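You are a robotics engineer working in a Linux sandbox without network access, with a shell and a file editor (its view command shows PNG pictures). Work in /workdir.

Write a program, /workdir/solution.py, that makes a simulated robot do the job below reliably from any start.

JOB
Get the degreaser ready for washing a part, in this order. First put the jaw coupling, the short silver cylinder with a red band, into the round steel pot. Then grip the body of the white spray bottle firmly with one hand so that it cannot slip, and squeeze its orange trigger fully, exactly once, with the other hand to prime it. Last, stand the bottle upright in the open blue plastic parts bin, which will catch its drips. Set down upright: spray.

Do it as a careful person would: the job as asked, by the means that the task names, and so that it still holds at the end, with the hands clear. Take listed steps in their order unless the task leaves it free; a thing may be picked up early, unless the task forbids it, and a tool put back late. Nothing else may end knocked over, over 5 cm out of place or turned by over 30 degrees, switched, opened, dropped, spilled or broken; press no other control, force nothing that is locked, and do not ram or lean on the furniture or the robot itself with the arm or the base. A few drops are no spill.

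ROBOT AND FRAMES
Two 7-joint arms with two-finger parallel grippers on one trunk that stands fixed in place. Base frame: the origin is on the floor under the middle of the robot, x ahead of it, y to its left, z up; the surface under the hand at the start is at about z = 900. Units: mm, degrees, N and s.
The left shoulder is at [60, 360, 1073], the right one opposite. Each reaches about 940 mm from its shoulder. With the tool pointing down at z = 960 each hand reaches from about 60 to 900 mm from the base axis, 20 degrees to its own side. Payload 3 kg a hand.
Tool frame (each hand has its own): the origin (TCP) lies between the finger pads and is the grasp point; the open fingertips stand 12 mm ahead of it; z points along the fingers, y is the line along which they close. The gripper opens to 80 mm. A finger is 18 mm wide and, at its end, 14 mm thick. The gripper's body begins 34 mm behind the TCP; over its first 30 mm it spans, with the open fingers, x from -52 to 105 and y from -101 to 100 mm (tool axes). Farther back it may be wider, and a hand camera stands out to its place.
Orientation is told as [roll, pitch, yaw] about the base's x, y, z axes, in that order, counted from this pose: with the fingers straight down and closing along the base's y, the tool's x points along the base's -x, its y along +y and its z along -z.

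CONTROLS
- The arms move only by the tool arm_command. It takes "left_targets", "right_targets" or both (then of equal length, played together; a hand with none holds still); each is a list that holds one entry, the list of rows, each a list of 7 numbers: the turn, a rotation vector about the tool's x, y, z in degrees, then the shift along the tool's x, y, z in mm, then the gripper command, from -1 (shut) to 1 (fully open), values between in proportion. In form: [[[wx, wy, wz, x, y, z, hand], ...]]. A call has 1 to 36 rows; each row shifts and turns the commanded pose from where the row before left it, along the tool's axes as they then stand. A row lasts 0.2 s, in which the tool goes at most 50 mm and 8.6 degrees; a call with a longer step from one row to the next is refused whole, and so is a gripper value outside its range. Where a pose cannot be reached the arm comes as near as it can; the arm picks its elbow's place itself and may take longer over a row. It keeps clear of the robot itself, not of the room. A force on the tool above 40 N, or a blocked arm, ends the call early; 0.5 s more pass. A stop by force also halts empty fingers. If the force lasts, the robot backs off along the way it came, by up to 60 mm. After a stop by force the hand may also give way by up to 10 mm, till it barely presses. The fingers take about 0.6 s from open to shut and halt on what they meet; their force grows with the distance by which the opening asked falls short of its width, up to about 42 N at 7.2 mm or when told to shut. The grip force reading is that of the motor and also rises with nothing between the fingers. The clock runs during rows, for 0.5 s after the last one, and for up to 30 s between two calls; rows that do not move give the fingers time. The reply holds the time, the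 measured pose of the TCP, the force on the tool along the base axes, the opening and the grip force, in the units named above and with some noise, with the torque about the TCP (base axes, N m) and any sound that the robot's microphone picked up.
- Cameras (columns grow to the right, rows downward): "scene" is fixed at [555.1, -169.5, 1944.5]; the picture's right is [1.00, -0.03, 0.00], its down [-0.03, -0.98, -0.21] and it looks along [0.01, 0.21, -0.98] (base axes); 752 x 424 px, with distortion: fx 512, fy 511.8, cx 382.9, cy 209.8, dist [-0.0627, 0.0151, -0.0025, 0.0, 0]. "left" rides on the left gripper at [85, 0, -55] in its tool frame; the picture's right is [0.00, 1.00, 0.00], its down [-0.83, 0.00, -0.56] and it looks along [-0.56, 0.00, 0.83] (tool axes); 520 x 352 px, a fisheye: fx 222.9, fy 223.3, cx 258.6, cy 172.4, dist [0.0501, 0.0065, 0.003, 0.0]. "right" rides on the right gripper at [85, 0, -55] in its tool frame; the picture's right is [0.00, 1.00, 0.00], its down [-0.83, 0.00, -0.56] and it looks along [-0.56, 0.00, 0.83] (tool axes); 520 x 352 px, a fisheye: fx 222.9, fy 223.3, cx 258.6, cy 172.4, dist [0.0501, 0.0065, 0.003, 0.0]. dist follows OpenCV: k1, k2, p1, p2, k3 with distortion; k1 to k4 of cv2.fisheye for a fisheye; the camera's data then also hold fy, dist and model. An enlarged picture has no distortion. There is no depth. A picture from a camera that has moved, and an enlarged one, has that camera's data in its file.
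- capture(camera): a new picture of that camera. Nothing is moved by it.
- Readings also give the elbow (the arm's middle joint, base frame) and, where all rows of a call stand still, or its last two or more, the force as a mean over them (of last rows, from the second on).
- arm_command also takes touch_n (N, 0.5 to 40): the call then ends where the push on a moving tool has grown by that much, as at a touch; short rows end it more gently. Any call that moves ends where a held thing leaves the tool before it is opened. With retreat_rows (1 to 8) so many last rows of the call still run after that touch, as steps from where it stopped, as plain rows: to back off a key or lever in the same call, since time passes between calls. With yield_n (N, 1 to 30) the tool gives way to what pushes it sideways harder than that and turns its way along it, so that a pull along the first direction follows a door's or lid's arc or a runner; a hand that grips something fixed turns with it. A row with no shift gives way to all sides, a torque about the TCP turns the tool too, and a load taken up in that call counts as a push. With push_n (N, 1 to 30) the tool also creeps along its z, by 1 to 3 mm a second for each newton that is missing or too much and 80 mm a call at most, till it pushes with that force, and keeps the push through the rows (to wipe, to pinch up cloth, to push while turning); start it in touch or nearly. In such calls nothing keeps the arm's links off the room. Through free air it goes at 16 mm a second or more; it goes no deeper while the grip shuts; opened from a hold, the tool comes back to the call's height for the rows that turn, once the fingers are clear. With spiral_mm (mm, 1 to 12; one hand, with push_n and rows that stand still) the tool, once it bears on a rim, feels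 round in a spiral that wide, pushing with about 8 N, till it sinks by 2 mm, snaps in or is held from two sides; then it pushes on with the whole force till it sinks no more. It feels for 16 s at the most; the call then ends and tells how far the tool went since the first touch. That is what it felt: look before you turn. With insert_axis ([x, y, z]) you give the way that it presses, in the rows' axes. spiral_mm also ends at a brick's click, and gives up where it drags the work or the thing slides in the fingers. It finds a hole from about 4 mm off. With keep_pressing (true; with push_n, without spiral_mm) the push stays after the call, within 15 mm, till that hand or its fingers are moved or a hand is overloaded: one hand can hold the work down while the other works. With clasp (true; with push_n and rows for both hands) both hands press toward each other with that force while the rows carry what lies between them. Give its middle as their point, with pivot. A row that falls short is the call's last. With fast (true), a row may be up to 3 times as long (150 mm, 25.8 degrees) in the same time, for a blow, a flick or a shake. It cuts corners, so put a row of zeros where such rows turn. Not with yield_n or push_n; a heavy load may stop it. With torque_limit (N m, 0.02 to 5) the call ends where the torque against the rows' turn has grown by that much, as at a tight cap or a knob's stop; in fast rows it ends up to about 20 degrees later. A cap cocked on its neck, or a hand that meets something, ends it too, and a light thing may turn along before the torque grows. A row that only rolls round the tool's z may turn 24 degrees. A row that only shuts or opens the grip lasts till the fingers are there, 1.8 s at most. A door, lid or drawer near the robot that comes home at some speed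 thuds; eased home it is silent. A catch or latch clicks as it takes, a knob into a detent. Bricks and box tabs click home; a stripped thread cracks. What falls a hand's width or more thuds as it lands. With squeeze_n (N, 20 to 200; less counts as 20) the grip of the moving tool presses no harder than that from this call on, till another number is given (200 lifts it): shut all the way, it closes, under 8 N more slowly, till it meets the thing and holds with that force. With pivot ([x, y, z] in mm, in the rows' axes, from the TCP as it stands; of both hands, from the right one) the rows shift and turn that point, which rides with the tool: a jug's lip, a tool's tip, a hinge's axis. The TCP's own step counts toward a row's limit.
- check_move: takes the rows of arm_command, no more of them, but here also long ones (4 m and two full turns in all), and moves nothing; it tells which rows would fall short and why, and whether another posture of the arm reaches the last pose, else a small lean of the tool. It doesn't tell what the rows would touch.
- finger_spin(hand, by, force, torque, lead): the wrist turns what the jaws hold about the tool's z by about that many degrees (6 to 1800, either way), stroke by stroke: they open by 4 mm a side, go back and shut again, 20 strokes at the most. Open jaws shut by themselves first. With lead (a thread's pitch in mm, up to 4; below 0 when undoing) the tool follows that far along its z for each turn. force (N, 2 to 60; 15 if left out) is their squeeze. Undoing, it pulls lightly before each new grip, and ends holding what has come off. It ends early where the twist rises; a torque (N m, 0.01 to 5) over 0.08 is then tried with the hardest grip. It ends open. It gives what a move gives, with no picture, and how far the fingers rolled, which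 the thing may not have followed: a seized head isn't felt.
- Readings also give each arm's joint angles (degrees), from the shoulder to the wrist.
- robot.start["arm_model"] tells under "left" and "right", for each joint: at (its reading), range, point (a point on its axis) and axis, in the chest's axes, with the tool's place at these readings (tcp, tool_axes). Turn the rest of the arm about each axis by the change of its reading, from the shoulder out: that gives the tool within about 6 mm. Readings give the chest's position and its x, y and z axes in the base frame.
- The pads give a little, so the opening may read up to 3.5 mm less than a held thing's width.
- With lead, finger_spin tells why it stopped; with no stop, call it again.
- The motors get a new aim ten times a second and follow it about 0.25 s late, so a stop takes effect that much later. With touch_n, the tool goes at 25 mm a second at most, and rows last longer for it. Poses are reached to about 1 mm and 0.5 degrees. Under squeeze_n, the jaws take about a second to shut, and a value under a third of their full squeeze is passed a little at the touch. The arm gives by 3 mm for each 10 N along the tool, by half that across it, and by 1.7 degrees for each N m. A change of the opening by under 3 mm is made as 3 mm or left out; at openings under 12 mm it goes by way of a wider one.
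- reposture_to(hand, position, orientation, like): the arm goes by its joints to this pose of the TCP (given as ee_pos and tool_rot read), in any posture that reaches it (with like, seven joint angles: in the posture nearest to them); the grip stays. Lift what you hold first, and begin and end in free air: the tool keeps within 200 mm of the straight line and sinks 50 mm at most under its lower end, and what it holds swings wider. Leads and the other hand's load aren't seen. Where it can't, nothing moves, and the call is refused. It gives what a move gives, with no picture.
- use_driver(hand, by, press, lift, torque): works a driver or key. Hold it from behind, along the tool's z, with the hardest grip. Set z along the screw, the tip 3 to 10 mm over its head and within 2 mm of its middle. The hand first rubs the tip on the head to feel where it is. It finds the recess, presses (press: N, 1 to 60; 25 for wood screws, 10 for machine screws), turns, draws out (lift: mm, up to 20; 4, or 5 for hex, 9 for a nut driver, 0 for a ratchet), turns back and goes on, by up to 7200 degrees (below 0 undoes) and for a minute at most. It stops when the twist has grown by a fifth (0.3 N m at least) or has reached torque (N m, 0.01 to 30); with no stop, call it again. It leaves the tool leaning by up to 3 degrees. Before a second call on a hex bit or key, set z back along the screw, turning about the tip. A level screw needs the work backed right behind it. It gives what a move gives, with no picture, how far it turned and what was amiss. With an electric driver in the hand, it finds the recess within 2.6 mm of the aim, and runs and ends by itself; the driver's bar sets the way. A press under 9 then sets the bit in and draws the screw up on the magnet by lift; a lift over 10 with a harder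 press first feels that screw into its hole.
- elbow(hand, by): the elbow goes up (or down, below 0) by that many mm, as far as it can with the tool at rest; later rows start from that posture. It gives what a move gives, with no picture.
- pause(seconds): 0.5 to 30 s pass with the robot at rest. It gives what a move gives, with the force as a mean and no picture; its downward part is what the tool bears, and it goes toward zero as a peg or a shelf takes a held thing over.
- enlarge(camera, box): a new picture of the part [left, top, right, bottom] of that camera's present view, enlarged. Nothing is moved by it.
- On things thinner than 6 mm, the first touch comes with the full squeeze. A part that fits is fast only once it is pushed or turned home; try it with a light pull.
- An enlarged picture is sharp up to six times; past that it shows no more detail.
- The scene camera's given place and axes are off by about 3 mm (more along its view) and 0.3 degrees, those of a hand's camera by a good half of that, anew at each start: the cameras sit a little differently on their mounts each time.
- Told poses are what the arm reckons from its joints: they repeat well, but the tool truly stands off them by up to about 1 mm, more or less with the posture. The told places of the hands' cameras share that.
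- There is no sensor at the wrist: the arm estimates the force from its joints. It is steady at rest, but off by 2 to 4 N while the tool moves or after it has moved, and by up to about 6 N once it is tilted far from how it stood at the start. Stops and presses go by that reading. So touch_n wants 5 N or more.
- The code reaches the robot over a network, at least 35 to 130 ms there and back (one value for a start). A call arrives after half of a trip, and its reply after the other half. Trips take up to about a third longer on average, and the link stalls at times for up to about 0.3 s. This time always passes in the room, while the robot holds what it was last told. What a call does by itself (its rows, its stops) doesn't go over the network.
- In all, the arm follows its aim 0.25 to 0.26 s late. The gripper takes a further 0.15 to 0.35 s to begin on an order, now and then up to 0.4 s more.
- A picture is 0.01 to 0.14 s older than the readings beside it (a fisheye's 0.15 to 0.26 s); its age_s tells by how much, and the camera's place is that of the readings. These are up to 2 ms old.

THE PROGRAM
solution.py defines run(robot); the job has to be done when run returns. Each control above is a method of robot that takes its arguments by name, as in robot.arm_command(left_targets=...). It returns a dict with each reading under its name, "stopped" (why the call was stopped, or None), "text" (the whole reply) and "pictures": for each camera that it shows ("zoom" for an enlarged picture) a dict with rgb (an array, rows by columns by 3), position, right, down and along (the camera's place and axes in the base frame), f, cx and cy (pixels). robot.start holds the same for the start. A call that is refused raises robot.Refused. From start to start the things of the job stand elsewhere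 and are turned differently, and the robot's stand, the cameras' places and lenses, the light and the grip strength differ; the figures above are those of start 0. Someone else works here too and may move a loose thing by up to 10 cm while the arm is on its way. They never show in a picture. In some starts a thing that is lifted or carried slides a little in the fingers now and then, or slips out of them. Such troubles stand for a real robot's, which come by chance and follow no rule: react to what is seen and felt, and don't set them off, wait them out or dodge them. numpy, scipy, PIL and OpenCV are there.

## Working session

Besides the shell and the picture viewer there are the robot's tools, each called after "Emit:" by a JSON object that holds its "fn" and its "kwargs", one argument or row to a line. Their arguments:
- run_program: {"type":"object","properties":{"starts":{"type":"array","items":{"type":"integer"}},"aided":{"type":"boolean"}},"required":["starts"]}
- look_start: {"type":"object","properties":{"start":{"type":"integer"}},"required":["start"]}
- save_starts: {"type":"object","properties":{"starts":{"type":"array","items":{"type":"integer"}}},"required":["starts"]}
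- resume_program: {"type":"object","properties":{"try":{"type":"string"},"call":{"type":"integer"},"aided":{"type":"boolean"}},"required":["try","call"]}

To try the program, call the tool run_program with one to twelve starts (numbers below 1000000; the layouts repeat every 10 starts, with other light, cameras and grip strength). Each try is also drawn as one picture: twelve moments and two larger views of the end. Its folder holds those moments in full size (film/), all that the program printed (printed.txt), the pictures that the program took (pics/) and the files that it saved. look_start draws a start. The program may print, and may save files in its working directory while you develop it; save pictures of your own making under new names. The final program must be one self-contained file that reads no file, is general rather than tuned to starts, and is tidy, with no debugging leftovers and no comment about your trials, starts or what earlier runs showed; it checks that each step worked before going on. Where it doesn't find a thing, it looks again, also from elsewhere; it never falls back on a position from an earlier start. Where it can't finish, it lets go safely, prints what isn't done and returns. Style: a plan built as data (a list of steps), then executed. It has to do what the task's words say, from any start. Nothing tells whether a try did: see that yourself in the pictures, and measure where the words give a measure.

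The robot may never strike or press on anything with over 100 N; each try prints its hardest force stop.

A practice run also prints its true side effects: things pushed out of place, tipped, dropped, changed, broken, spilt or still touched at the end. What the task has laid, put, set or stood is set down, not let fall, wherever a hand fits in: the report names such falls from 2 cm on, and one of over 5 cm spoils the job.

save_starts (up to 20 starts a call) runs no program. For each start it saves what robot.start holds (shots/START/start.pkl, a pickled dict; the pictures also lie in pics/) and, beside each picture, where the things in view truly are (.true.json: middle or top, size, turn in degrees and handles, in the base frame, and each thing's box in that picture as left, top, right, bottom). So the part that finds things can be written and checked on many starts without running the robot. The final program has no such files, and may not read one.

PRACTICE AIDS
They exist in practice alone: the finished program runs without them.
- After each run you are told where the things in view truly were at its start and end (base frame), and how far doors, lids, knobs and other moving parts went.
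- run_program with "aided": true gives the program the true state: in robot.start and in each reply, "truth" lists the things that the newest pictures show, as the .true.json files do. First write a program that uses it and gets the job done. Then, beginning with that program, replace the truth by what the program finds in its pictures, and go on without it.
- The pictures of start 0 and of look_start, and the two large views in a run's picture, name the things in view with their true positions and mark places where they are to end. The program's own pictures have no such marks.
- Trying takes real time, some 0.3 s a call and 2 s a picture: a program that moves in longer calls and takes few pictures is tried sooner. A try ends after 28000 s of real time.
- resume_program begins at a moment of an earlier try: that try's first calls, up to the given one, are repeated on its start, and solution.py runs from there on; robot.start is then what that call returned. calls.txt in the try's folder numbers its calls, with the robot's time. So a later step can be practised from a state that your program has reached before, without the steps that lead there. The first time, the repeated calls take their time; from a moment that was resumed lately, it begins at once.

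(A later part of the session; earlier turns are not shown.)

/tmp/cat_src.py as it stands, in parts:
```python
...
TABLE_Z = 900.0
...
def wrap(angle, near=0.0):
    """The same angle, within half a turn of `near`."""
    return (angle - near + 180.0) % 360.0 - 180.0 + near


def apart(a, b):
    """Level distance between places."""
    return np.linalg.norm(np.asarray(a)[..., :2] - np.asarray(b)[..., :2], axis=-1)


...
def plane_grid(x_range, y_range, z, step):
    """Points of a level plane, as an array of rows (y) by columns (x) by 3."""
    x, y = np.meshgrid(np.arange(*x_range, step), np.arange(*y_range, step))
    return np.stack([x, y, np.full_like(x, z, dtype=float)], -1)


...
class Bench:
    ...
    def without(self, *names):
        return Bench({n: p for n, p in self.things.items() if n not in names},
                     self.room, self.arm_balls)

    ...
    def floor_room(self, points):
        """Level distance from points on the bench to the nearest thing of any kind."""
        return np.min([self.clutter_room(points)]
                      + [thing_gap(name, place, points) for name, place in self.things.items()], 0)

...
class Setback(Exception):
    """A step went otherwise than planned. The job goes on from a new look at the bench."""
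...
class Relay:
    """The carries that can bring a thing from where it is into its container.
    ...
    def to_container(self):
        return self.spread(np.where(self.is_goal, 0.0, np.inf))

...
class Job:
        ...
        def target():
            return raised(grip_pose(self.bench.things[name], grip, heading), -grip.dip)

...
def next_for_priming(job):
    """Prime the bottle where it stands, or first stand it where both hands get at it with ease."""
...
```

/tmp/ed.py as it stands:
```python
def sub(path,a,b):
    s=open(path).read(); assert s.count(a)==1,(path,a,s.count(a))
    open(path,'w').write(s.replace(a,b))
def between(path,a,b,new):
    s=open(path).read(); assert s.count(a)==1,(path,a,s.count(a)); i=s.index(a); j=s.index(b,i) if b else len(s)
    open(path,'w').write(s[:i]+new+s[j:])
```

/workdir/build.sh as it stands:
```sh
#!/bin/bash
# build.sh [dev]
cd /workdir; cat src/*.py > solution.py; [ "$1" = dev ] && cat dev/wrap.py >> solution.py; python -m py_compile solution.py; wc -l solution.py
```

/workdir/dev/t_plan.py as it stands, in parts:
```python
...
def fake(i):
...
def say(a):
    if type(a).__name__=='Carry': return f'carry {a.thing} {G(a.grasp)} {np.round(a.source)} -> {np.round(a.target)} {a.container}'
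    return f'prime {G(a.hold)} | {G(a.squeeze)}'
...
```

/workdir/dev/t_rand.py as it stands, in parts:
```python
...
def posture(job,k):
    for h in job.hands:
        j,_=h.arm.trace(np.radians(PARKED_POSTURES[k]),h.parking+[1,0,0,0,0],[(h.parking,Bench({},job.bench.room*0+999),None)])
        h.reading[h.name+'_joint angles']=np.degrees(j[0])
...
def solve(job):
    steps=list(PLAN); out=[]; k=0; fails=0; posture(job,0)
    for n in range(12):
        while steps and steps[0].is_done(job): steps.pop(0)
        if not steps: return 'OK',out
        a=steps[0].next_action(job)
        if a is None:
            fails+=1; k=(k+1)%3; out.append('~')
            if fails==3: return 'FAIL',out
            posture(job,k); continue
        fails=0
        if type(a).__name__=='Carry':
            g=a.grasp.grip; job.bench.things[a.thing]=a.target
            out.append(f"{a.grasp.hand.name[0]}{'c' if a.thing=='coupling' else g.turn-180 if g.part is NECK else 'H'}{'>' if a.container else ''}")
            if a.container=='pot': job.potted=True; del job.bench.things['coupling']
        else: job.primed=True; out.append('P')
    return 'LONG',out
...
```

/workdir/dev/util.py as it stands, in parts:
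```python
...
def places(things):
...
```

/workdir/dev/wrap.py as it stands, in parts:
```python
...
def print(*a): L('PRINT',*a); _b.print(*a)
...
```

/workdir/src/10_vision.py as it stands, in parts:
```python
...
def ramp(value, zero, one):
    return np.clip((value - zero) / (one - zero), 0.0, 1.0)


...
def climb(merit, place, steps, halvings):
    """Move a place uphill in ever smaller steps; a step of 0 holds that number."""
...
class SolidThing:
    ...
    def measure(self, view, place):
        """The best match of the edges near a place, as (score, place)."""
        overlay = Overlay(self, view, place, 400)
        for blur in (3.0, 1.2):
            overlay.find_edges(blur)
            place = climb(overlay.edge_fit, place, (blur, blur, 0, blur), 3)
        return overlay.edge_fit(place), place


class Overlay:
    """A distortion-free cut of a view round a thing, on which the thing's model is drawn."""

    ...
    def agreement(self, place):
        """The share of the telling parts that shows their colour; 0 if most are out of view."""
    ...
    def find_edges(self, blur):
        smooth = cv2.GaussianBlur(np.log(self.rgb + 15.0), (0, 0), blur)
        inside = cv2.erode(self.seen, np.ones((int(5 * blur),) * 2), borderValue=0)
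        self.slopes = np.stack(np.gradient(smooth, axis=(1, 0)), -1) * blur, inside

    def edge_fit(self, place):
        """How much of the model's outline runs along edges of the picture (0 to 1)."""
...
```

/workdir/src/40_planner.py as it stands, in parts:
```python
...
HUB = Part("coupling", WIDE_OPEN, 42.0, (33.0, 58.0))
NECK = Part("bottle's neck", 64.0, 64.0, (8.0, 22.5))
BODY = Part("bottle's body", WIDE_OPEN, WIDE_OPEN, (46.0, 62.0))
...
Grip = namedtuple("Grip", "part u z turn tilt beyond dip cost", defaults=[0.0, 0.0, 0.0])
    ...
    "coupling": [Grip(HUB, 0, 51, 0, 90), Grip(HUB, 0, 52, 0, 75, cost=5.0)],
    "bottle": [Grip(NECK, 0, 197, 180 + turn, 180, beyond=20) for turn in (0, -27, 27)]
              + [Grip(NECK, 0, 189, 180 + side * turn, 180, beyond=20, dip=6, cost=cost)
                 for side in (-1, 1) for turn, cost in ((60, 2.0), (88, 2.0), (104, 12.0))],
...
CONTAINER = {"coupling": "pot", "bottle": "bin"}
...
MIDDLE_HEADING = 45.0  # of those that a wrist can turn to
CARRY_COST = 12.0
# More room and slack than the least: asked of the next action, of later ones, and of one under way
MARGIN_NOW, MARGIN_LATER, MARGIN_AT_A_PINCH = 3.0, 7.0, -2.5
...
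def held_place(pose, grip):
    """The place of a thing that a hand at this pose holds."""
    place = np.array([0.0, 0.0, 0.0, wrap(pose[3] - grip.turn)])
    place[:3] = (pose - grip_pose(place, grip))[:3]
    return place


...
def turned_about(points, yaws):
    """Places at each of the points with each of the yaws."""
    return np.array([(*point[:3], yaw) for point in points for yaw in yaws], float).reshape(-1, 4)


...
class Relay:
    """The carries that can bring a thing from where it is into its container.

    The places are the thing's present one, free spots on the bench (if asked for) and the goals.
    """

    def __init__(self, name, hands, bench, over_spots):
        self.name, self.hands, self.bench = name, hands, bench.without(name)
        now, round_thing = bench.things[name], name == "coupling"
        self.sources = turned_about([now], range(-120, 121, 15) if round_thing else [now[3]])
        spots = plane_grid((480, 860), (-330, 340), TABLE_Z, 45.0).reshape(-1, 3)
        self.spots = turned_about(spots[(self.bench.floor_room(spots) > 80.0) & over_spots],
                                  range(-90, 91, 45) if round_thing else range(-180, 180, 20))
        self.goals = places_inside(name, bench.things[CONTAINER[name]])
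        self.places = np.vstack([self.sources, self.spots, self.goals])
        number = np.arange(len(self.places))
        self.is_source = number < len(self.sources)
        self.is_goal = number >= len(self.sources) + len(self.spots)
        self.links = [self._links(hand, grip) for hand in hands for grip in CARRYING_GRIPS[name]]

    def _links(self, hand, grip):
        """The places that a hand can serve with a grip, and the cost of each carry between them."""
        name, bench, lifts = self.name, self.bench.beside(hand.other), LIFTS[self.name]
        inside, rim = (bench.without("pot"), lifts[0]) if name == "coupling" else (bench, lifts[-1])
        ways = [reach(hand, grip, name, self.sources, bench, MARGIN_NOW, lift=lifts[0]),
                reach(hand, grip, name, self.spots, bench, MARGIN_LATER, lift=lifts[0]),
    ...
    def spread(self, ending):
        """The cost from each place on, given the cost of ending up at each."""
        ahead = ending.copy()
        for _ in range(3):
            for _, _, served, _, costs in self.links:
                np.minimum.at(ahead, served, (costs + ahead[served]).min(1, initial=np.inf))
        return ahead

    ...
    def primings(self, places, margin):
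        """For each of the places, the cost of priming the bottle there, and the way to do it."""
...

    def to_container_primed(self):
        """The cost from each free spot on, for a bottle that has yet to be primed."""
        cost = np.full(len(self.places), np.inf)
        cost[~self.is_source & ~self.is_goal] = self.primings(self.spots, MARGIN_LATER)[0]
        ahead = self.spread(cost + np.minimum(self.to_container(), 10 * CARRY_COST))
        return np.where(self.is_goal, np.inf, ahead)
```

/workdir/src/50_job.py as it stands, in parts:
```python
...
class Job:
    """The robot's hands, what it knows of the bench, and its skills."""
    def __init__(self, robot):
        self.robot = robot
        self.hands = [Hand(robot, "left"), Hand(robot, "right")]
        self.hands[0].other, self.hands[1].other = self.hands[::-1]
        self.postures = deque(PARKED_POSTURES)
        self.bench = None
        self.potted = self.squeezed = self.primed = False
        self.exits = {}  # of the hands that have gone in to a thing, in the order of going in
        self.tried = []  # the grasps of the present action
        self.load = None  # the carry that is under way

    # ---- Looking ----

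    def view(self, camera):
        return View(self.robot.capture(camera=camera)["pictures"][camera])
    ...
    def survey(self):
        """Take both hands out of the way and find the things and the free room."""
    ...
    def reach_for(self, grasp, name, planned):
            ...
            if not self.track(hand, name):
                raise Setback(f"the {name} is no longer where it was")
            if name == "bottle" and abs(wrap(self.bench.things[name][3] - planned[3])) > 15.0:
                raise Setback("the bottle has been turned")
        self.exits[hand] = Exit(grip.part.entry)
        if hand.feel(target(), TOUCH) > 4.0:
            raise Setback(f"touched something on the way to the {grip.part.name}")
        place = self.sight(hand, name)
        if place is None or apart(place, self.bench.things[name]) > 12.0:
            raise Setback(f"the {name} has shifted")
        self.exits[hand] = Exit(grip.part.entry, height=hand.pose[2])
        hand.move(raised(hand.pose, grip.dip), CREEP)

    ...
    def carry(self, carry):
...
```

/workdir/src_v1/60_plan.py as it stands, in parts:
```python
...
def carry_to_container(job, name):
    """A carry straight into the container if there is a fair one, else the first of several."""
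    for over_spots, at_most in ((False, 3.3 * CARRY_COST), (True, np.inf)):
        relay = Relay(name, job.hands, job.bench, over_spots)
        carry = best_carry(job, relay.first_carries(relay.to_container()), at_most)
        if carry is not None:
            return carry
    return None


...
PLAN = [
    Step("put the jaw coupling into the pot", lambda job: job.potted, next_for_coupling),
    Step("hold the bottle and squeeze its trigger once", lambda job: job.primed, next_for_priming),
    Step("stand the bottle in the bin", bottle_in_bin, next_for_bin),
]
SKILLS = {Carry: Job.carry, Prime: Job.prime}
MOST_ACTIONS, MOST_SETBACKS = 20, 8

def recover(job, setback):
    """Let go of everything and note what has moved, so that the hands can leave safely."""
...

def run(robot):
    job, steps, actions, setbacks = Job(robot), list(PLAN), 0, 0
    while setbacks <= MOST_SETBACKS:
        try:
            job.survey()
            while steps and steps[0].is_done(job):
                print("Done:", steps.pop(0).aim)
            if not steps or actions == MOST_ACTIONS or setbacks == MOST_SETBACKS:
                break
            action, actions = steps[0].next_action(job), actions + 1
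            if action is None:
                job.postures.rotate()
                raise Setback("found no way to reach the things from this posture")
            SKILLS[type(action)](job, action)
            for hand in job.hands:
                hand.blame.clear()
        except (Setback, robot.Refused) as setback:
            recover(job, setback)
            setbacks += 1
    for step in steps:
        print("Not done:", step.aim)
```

```bash
cd /workdir; cat /tmp/ed.py; cat > /tmp/e1.py <<'EOF'
exec(open('/tmp/ed.py').read())
sub('src/10_vision.py','''        """The best match of the edges near a place, as (score, place)."""
        overlay = Overlay(self, view, place, 400)
        for blur in (3.0, 1.2):
            overlay.find_edges(blur)
            place = climb(overlay.edge_fit, place, (blur, blur, 0, blur), 3)
        return overlay.edge_fit(place), place
''','''        """The best match of the edges near a place, as (score, place).

        From very near the edges are soft, so colours that agree well add to the score.
        """
        overlay = Overlay(self, view, place, 400)
        for blur in (3.0, 1.2):
            overlay.find_edges(blur)
            place = climb(overlay.edge_fit, place, (blur, blur, 0, blur), 3)
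        return overlay.edge_fit(place) + 0.15 * ramp(overlay.agreement(place), 0.5, 0.75), place
''')
sub('src/50_job.py','''        if place is None or apart(place, self.bench.things[name]) > 12.0:
''','''        if place is not None and apart(place, self.bench.things[name]) > 12.0:
''')
sub('src/40_planner.py','(8.0, 22.5)','(8.0, 26.0)')
sub('src/40_planner.py','''    "bottle": [Grip(NECK, 0, 197, 180 + turn, 180, beyond=20) for turn in (0, -27, 27)]
''','''    "bottle": [Grip(NECK, 0, 197, 180 + turn, 180, beyond=20, cost=cost)
               for turn, cost in ((-27, 0.0), (27, 0.0), (0, 2.0))]
''')
between('src/40_planner.py','''    def to_container_primed(self):''','''        ahead = self.spread(cost + np''','''    def to_container_primed(self):
        """The cost from each free spot on, for a bottle that has yet to be primed.

        A spot is good if the priming still works with the bottle turned a little either way.
        """
        either = np.array([self.primings(self.spots + [0, 0, 0, turn], MARGIN_LATER)[0]
                           for turn in (-ASKEW, ASKEW)])
        cost = np.full(len(self.places), np.inf)
        cost[~self.is_source & ~self.is_goal] = np.minimum(either.max(0), either.min(0) + 2 * CARRY_COST)
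''')
sub('src/40_planner.py','''CARRY_COST = 12.0
''','''ASKEW = 7.0  # by how much a bottle that is set down may be turned from what was meant
CARRY_COST = 12.0
''')
EOF
python /tmp/e1.py; tail -22 src/40_planner.py
```

```text
def sub(path,a,b):
    s=open(path).read(); assert s.count(a)==1,(path,a,s.count(a))
    open(path,'w').write(s.replace(a,b))
def between(path,a,b,new):
    s=open(path).read(); assert s.count(a)==1,(path,a,s.count(a)); i=s.index(a); j=s.index(b,i) if b else len(s)
    open(path,'w').write(s[:i]+new+s[j:])
            balls[:, -len(HAND_BALLS):, 3] -= margin  # the room between the two hands never varies
            bench = self.bench.with_arm(balls)
            for grip in TRIGGER_GRIPS:
                for i, over, _, more in zip(*reach(squeezer, grip, "bottle", places[held], bench, margin)):
                    if cost[i] + more < least[held[i]]:
                        least[held[i]] = cost[i] + more
                        ways[held[i]] = Prime(Grasp(holder, BODY_GRIP, overhead[i]), Grasp(squeezer, grip, over))
        return least, ways

    def to_container_primed(self):
        """The cost from each free spot on, for a bottle that has yet to be primed.

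        A spot is good if the priming still works with the bottle turned a little either way.
        """
        either = np.array([self.primings(self.spots + [0, 0, 0, turn], MARGIN_LATER)[0]
                           for turn in (-ASKEW, ASKEW)])
        cost = np.full(len(self.places), np.inf)
        cost[~self.is_source & ~self.is_goal] = np.minimum(either.max(0), either.min(0) + 2 * CARRY_COST)
        ahead = self.spread(cost + np.minimum(self.to_container(), 10 * CARRY_COST))
        return np.where(self.is_goal, np.inf, ahead)
```

```bash
cd /workdir; cat > /tmp/e2.py <<'EOF'
exec(open('/tmp/ed.py').read())
between('src/40_planner.py','''    The places are the thing's present one''','''        self.goals = places_inside''','''    The places are the thing's present one, free spots on the bench (if asked for) and the goals.
    A spot where the thing has been stood before isn't taken again.
    """

    def __init__(self, name, job, over_spots):
        bench, hands = job.bench, job.hands
        self.name, self.hands, self.bench = name, hands, bench.without(name)
        now, round_thing = bench.things[name], name == "coupling"
        self.sources = turned_about([now], range(-120, 121, 15) if round_thing else [now[3]])
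        spots = plane_grid((480, 860), (-330, 340), TABLE_Z, 45.0).reshape(-1, 3)
        self.spots = turned_about(spots[(self.bench.floor_room(spots) > 80.0) & over_spots],
                                  range(-90, 91, 45) if round_thing else range(-180, 180, 20))
        for used in job.used_spots[name]:
            self.spots = self.spots[(apart(self.spots, used) > 50.0) | (abs(wrap(self.spots[:, 3] - used[3])) > 10.0)]
''')
s=open('src/60_plan.py').read().replace('job.hands, job.bench, over','job, over'); open('src/60_plan.py','w').write(s)
sub('src/50_job.py','''        self.load = None  # the carry that is under way
''','''        self.load = None  # the carry that is under way
        self.used_spots = {name: [] for name in CONTAINER}
''')
sub('src/50_job.py','''        self.load = None
        self.bench.things[name] = held_place(hand.pose, grip)
''','''        self.load = None
        if carry.container is None:
            self.used_spots[name].append(carry.target)
        self.bench.things[name] = held_place(hand.pose, grip)
''')
between('src/60_plan.py','def run(robot):',None,'''def run(robot):
    job, steps, tries = Job(robot), list(PLAN), 0
    while tries <= MOST_TRIES:
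        try:
            job.survey()
            while steps and steps[0].is_done(job):
                print("Done:", steps.pop(0).aim)
                tries = 0
            if not steps or tries == MOST_TRIES:
                break
            action = steps[0].next_action(job)
            if action is None:
                job.postures.rotate()
                raise Setback("found no way to reach the things from this posture")
            SKILLS[type(action)](job, action)
            for hand in job.hands:
                hand.blame.clear()
        except (Setback, robot.Refused) as setback:
            recover(job, setback)
        tries += 1
    for step in steps:
        print("Not done:", step.aim)
''')
sub('src/60_plan.py','MOST_ACTIONS, MOST_SETBACKS = 20, 8','MOST_TRIES = 12  # actions for one step, with those that fail')
EOF
python /tmp/e2.py; grep -n "Relay(" src/* dev/*.py; sed -i 's/Relay(\([^,]*\),job.hands,job.bench,/Relay(\1,job,/' dev/*.py; time python dev/t_plan.py 6 9 3 4
```

```text
src/60_plan.py:14:        relay = Relay(name, job, over_spots)
src/60_plan.py:25:        relay = Relay("bottle", job, over_spots=True)
src/60_plan.py:36:    relay = Relay("bottle", job, over_spots=False)
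src/60_plan.py:40:    relay = Relay("bottle", job, over_spots=True)
== start 6 {'coupling': [773.0, -247.0, 900.0, -154.0], 'pot': [523.0, -22.0, 900.0, 19.0], 'bottle': [718.0, 122.0, 900.0, 3.0], 'bin': [502.0, 312.0, 900.0, 102.0]}
   carry coupling right coupling turn 0 tilt 90 over 0 [ 773. -247.  900.    0.] -> [523. -22. 906.  30.] pot 0.6 s
   prime right body turn 0 tilt 30 over 150 | left trigger turn -90 tilt 15 over 150 1.0 s
   carry bottle left neck turn 120 tilt 180 over 150 [718. 122. 900.   3.] -> [502. 312. 904. 306.] bin 1.1 s
== start 9 {'coupling': [770.0, -253.0, 900.0, -48.0], 'pot': [469.0, 163.0, 900.0, 77.0], 'bottle': [703.0, -119.0, 900.0, 10.0], 'bin': [675.0, 209.0, 900.0, -105.0]}
   carry coupling right coupling turn 0 tilt 75 over 150 [ 770. -253.  900.   90.] -> [469. 163. 906. 120.] pot 0.6 s
   prime left body turn 0 tilt 30 over 150 | right trigger turn 90 tilt 15 over 0 1.1 s
   carry bottle right neck turn 153 tilt 180 over 150 [ 703. -119.  900.   10.] -> [675. 209. 904.  51.] bin 1.2 s
== start 3 {'coupling': [756.0, -225.0, 900.0, -11.0], 'pot': [569.0, 132.0, 900.0, -155.0], 'bottle': [802.0, 96.0, 900.0, 172.0], 'bin': [908.0, 296.0, 900.0, -88.0]}
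   carry coupling right coupling turn 0 tilt 90 over 150 [ 756. -225.  900.    0.] -> [569. 132. 906.  45.] pot 0.7 s
   carry bottle left neck turn 284 tilt 180 over 150 [802.  96. 900. 172.] -> [525. -15. 900. 120.] None 20.5 s
   prime right body turn 0 tilt 30 over 150 | left trigger turn -90 tilt 15 over 150 0.6 s
   carry bottle left neck turn 120 tilt 180 over 150 [525. -15. 900. 120.] -> [908. 296. 904. 116.] bin 0.8 s
== start 4 {'coupling': [713.0, -268.0, 900.0, -34.0], 'pot': [631.0, -39.0, 900.0, -26.0], 'bottle': [793.0, -145.0, 900.0, 105.0], 'bin': [849.0, 167.0, 900.0, -13.0]}
   carry coupling right coupling turn 0 tilt 90 over 150 [ 713. -268.  900.   15.] -> [631. -39. 906.  30.] pot 0.6 s
   carry bottle right neck turn 153 tilt 180 over 150 [ 793. -145.  900.  105.] -> [525. 210. 900. 120.] None 23.8 s
   carry bottle left neck turn 153 tilt 180 over 150 [525. 210. 900. 120.] -> [ 525.   75.  900. -100.] None 22.1 s
   prime left body turn 0 tilt 30 over 150 | right trigger turn 90 tilt 15 over 150 0.8 s
   carry bottle left neck turn 153 tilt 180 over 150 [ 525.   75.  900. -100.] -> [849. 167. 904. -37.] bin 1.0 s
real	1m17.130s
user	1m11.247s
sys	0m5.611s
```

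```bash
cd /workdir; cat > dev/t_base.py <<'EOF'
import sys; sys.path.insert(0,'dev')
from t_rand import *
for s in map(int,sys.argv[1:]):
    job=fake(s); t=time.time(); r,out=solve(job); print(s,r,' '.join(out),round(time.time()-t),flush=True)
EOF
export OMP_NUM_THREADS=1 OPENBLAS_NUM_THREADS=1; (python dev/t_base.py 0 1 2 3 4 &  python dev/t_base.py 5 6 7 8 9; wait)
```

```text
5 OK rc> P r-27 l-27> 18
6 OK rc> l-88 P r27> 25
0 OK rc> l88 r-27 r-27 P l-88> 54
7 OK l-27 rc> P l0> 20
8 OK lc> P r-27 l-27> 14
1 OK rc> r-27 P r-27> 25
2 OK lc> P r-27> 3
9 OK rc> r-27 P r-27> 23
3 OK rc> r-88 l0 P l0> 43
4 OK rc> r-27 l-27 P l-27> 48
```

```bash
cd /workdir; cat > /tmp/f.py <<'EOF'
import sys; sys.path.insert(0,'dev')
from t_rand import *
np.set_printoptions(linewidth=200,suppress=True)
s=int(sys.argv[1])
job=fake(s); posture(job,0); del job.bench.things['coupling']
r=Relay('bottle',job,True)
C={(t,m):r.primings(r.spots+[0,0,0,t],m)[0].reshape(-1,18) for t in (-7,0,7) for m in (4.,7.)}
served=np.full(len(r.places),np.inf)
for h,g,sv,ov,co in r.links:
    if (sv==0).any(): np.minimum.at(served,sv,co[sv==0].min(0))
served=served[1:1+len(r.spots)].reshape(-1,18); t=r.to_container()[1:1+len(r.spots)].reshape(-1,18)
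for i,p in enumerate(r.spots[::18]):
    for j in range(18):
        v=[C[k][i,j] for k in C]
        if np.isfinite(served[i,j]) and np.isfinite(v).any(): print(p[:2],-180+20*j,'get',served[i,j].round(),'then',t[i,j].round(),'m4',np.round(v[0::2]),'m7',np.round(v[1::2]))
EOF
export OMP_NUM_THREADS=1 OPENBLAS_NUM_THREADS=1; (python /tmp/f.py 0 > /tmp/o0 & python /tmp/f.py 4 > /tmp/o4; wait); head -40 /tmp/o0; echo; head -40 /tmp/o4
```

```text
[ 525. -105.] 120 get 35.0 then 27.0 m4 [19. 19. 19.] m7 [inf inf inf]

[ 480. -330.] 0 get 37.0 then 26.0 m4 [inf inf 22.] m7 [inf inf inf]
[ 480. -330.] 20 get 37.0 then 46.0 m4 [21. inf inf] m7 [inf inf inf]
[ 705. -330.] 80 get 21.0 then 44.0 m4 [22. inf inf] m7 [inf inf inf]
[ 480. -285.] 20 get 37.0 then 46.0 m4 [21. 20. inf] m7 [inf inf inf]
[ 480. -285.] 60 get 40.0 then 45.0 m4 [inf inf 20.] m7 [inf inf 19.]
[ 480. -285.] 100 get 22.0 then 45.0 m4 [inf 19. 22.] m7 [inf 18. 21.]
[ 525. -285.] 20 get 37.0 then 30.0 m4 [20. 19. inf] m7 [inf inf inf]
[ 525. -285.] 60 get 38.0 then 45.0 m4 [inf 21. 19.] m7 [inf 21. 19.]
[ 525. -285.] 80 get 23.0 then 45.0 m4 [19. 18. 20.] m7 [inf inf 20.]
[ 660. -285.] 20 get 37.0 then 26.0 m4 [23. inf inf] m7 [inf inf inf]
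[ 660. -285.] 100 get 20.0 then 44.0 m4 [inf 22. inf] m7 [inf inf inf]
[ 705. -285.] 80 get 21.0 then 44.0 m4 [inf 21. 20.] m7 [inf 20. inf]
[ 705. -285.] 100 get 20.0 then 44.0 m4 [23. inf inf] m7 [inf inf inf]
[ 750. -285.] 60 get 37.0 then 45.0 m4 [inf inf 22.] m7 [inf inf inf]
[ 750. -285.] 80 get 21.0 then 45.0 m4 [23. inf inf] m7 [inf inf inf]
[ 525. -240.] 20 get 37.0 then 29.0 m4 [inf inf 20.] m7 [inf inf inf]
[ 525. -240.] 60 get 38.0 then 45.0 m4 [inf 23. 19.] m7 [inf inf 18.]
[ 570. -240.] 20 get 37.0 then 27.0 m4 [20. 18. 18.] m7 [inf inf inf]
[ 570. -240.] 60 get 37.0 then 45.0 m4 [inf 21. 19.] m7 [inf inf 18.]
[ 570. -240.] 80 get 22.0 then 45.0 m4 [21. inf inf] m7 [inf inf inf]
[ 615. -240.] 20 get 37.0 then 26.0 m4 [20. 19. 21.] m7 [inf inf inf]
[ 660. -240.] 20 get 38.0 then 26.0 m4 [20. 20. inf] m7 [inf inf inf]
[ 660. -240.] 100 get 20.0 then 44.0 m4 [inf 20. 19.] m7 [inf inf inf]
[ 705. -240.] 20 get 39.0 then 26.0 m4 [20. inf inf] m7 [inf inf inf]
[ 705. -240.] 40 get 37.0 then 46.0 m4 [23. inf inf] m7 [inf inf inf]
[ 705. -240.] 80 get 21.0 then 45.0 m4 [inf 21. 19.] m7 [inf inf inf]
[ 705. -240.] 100 get 20.0 then 44.0 m4 [19. inf inf] m7 [inf inf inf]
[ 750. -240.] 40 get 37.0 then 45.0 m4 [23. inf inf] m7 [22. inf inf]
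[ 750. -240.] 60 get 37.0 then 45.0 m4 [inf inf 20.] m7 [inf inf inf]
[ 750. -240.] 80 get 21.0 then 45.0 m4 [19. inf inf] m7 [inf inf inf]
[ 525. -195.] 60 get 38.0 then 45.0 m4 [inf inf 20.] m7 [inf inf 20.]
[ 525. -195.] 80 get 39.0 then 45.0 m4 [18. 16. 16.] m7 [17. 16. 16.]
[ 525. -195.] 100 get 21.0 then 44.0 m4 [17. 19. inf] m7 [17. inf inf]
[ 525. -195.] 120 get 21.0 then 35.0 m4 [inf 21. inf] m7 [inf inf inf]
[ 570. -195.] 20 get 37.0 then 26.0 m4 [inf inf 20.] m7 [inf inf inf]
[ 570. -195.] 40 get 37.0 then 46.0 m4 [19. inf inf] m7 [inf inf inf]
[ 570. -195.] 60 get 37.0 then 45.0 m4 [inf inf 19.] m7 [inf inf 18.]
[ 570. -195.] 80 get 22.0 then 45.0 m4 [17. 18. inf] m7 [16. 17. inf]
[ 570. -195.] 120 get 20.0 then 43.0 m4 [inf 19. inf] m7 [inf inf inf]
[ 615. -195.] 20 get 38.0 then 26.0 m4 [21. 20. 19.] m7 [inf inf inf]
```

```bash
cd /workdir; cat > /tmp/e3.py <<'EOF'
exec(open('/tmp/ed.py').read())
between('src/40_planner.py','''        either = np.array([self.primings''','''        ahead = self.spread(cost + np''','''        served = np.unique(np.concatenate([link[2] for link in self.links]))
        spots = served[~(self.is_source | self.is_goal)[served]]
        either = np.array([self.primings(self.places[spots] + [0, 0, 0, turn], MARGIN_NOW + 1.0)[0]
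                           for turn in (-ASKEW, ASKEW)])
        cost = np.full(len(self.places), np.inf)
        cost[spots] = np.minimum(either.max(0), either.min(0) + 2 * CARRY_COST)
''')
EOF
python /tmp/e3.py; export OMP_NUM_THREADS=1 OPENBLAS_NUM_THREADS=1; (python dev/t_base.py 0 1 2 3 4 &  python dev/t_base.py 5 6 7 8 9; wait)
```

```text
5 OK rc> P r-27 l-27> 18
0 OK rc> l104 P r-60> 23
6 OK rc> l-88 P r27> 30
7 OK r-27 rc> P l27> 25
8 OK lc> P r-27 l-27> 14
9 OK rc> r-27 P r-27> 26
1 LONG rc> r-27 r-27 r-27 r-27 r-27 r-27 r-27 r-27 r-27 r-27 r-27 284
2 OK lc> P r-27> 3
3 OK rc> r-88 l27 P l27> 53
4 OK rc> r-27 P l88> 32
```

```bash
cd /workdir; cat > /tmp/f.py <<'EOF'
import sys; sys.path.insert(0,'dev')
from t_rand import *
np.set_printoptions(linewidth=200,suppress=True)
job=fake(1); posture(job,0); del job.bench.things['coupling']; job.potted=True
for n in range(3):
    a=next_for_priming(job); print(say(a))
    if type(a).__name__!='Carry': break
    job.bench.things['bottle']=a.target
    r=Relay('bottle',job,False)
    print([ (t,r.primings(r.sources+[0,0,0,t],3.0)[0].round(1)[0]) for t in range(-12,13,2)])
EOF
export OMP_NUM_THREADS=1 OPENBLAS_NUM_THREADS=1; python /tmp/f.py
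```

```text
carry bottle right neck turn 153 tilt 180 over 150 [ 793. -220.  900.   -1.] -> [ 615. -330.  900.  -40.] None
[(-12, np.float64(21.6)), (-10, np.float64(inf)), (-8, np.float64(19.1)), (-6, np.float64(inf)), (-4, np.float64(inf)), (-2, np.float64(inf)), (0, np.float64(inf)), (2, np.float64(inf)), (4, np.float64(19.3)), (6, np.float64(18.6)), (8, np.float64(18.8)), (10, np.float64(17.6)), (12, np.float64(19.1))]
carry bottle right neck turn 153 tilt 180 over 150 [ 615. -330.  900.  -40.] -> [ 615. -330.  900.  -40.] None
[(-12, np.float64(21.6)), (-10, np.float64(inf)), (-8, np.float64(19.1)), (-6, np.float64(inf)), (-4, np.float64(inf)), (-2, np.float64(inf)), (0, np.float64(inf)), (2, np.float64(inf)), (4, np.float64(19.3)), (6, np.float64(18.6)), (8, np.float64(18.8)), (10, np.float64(17.6)), (12, np.float64(19.1))]
carry bottle right neck turn 153 tilt 180 over 150 [ 615. -330.  900.  -40.] -> [ 615. -330.  900.  -40.] None
[(-12, np.float64(21.6)), (-10, np.float64(inf)), (-8, np.float64(19.1)), (-6, np.float64(inf)), (-4, np.float64(inf)), (-2, np.float64(inf)), (0, np.float64(inf)), (2, np.float64(inf)), (4, np.float64(19.3)), (6, np.float64(18.6)), (8, np.float64(18.8)), (10, np.float64(17.6)), (12, np.float64(19.1))]
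```

```bash
cd /workdir; cat > /tmp/e3.py <<'EOF'
exec(open('/tmp/ed.py').read())
between('src/40_planner.py','''        served = np.unique(np.concatenate''','''        ahead = self.spread(cost + np''','''        served = np.unique(np.concatenate([link[2] for link in self.links]))
        spots, margin = served[~(self.is_source | self.is_goal)[served]], MARGIN_NOW + 1.0
        cost = np.full(len(self.places), np.inf)
        cost[spots] = self.primings(self.places[spots], margin)[0]
        good = np.isfinite(cost)
        for turn in (-ASKEW, ASKEW):
            askew = self.primings(self.places[good] + [0, 0, 0, turn], margin)[0]
            cost[good] += 1.3 * CARRY_COST * np.isinf(askew)
''')
sub('dev/t_rand.py','''            g=a.grasp.grip; job.bench.things[a.thing]=a.target
''','''            g=a.grasp.grip; job.bench.things[a.thing]=a.target.copy()
            if a.container is None: job.used_spots[a.thing].append(a.target)
            if a.thing=='bottle':
                rng=np.random.default_rng(n); job.bench.things['bottle']+=[*rng.normal(0,2.5,2),0,{153:6,207:-6,284:4,76:-4}.get(g.turn,0)+rng.normal(0,2)]
''')
EOF
python /tmp/e3.py; export OMP_NUM_THREADS=1 OPENBLAS_NUM_THREADS=1; (python dev/t_base.py 0 1 2 3 4 &  python dev/t_base.py 5 6 7 8 9; wait)
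```

```text
5 OK rc> P r-27 l-27> 18
0 OK rc> l104 P l88> 20
6 OK rc> l-88 P r27> 24
1 OK rc> r-27 P l27> 25
2 OK lc> P r-27> 2
7 OK l-27 rc> P l27> 21
8 OK lc> P r-27 l-27> 14
3 OK rc> r-88 l27 P l27> 42
9 OK rc> r60 P r27> 21
4 OK rc> r-27 P l88> 27
```

```bash
cd /workdir; ./build.sh dev
```

```text
1563 solution.py
```

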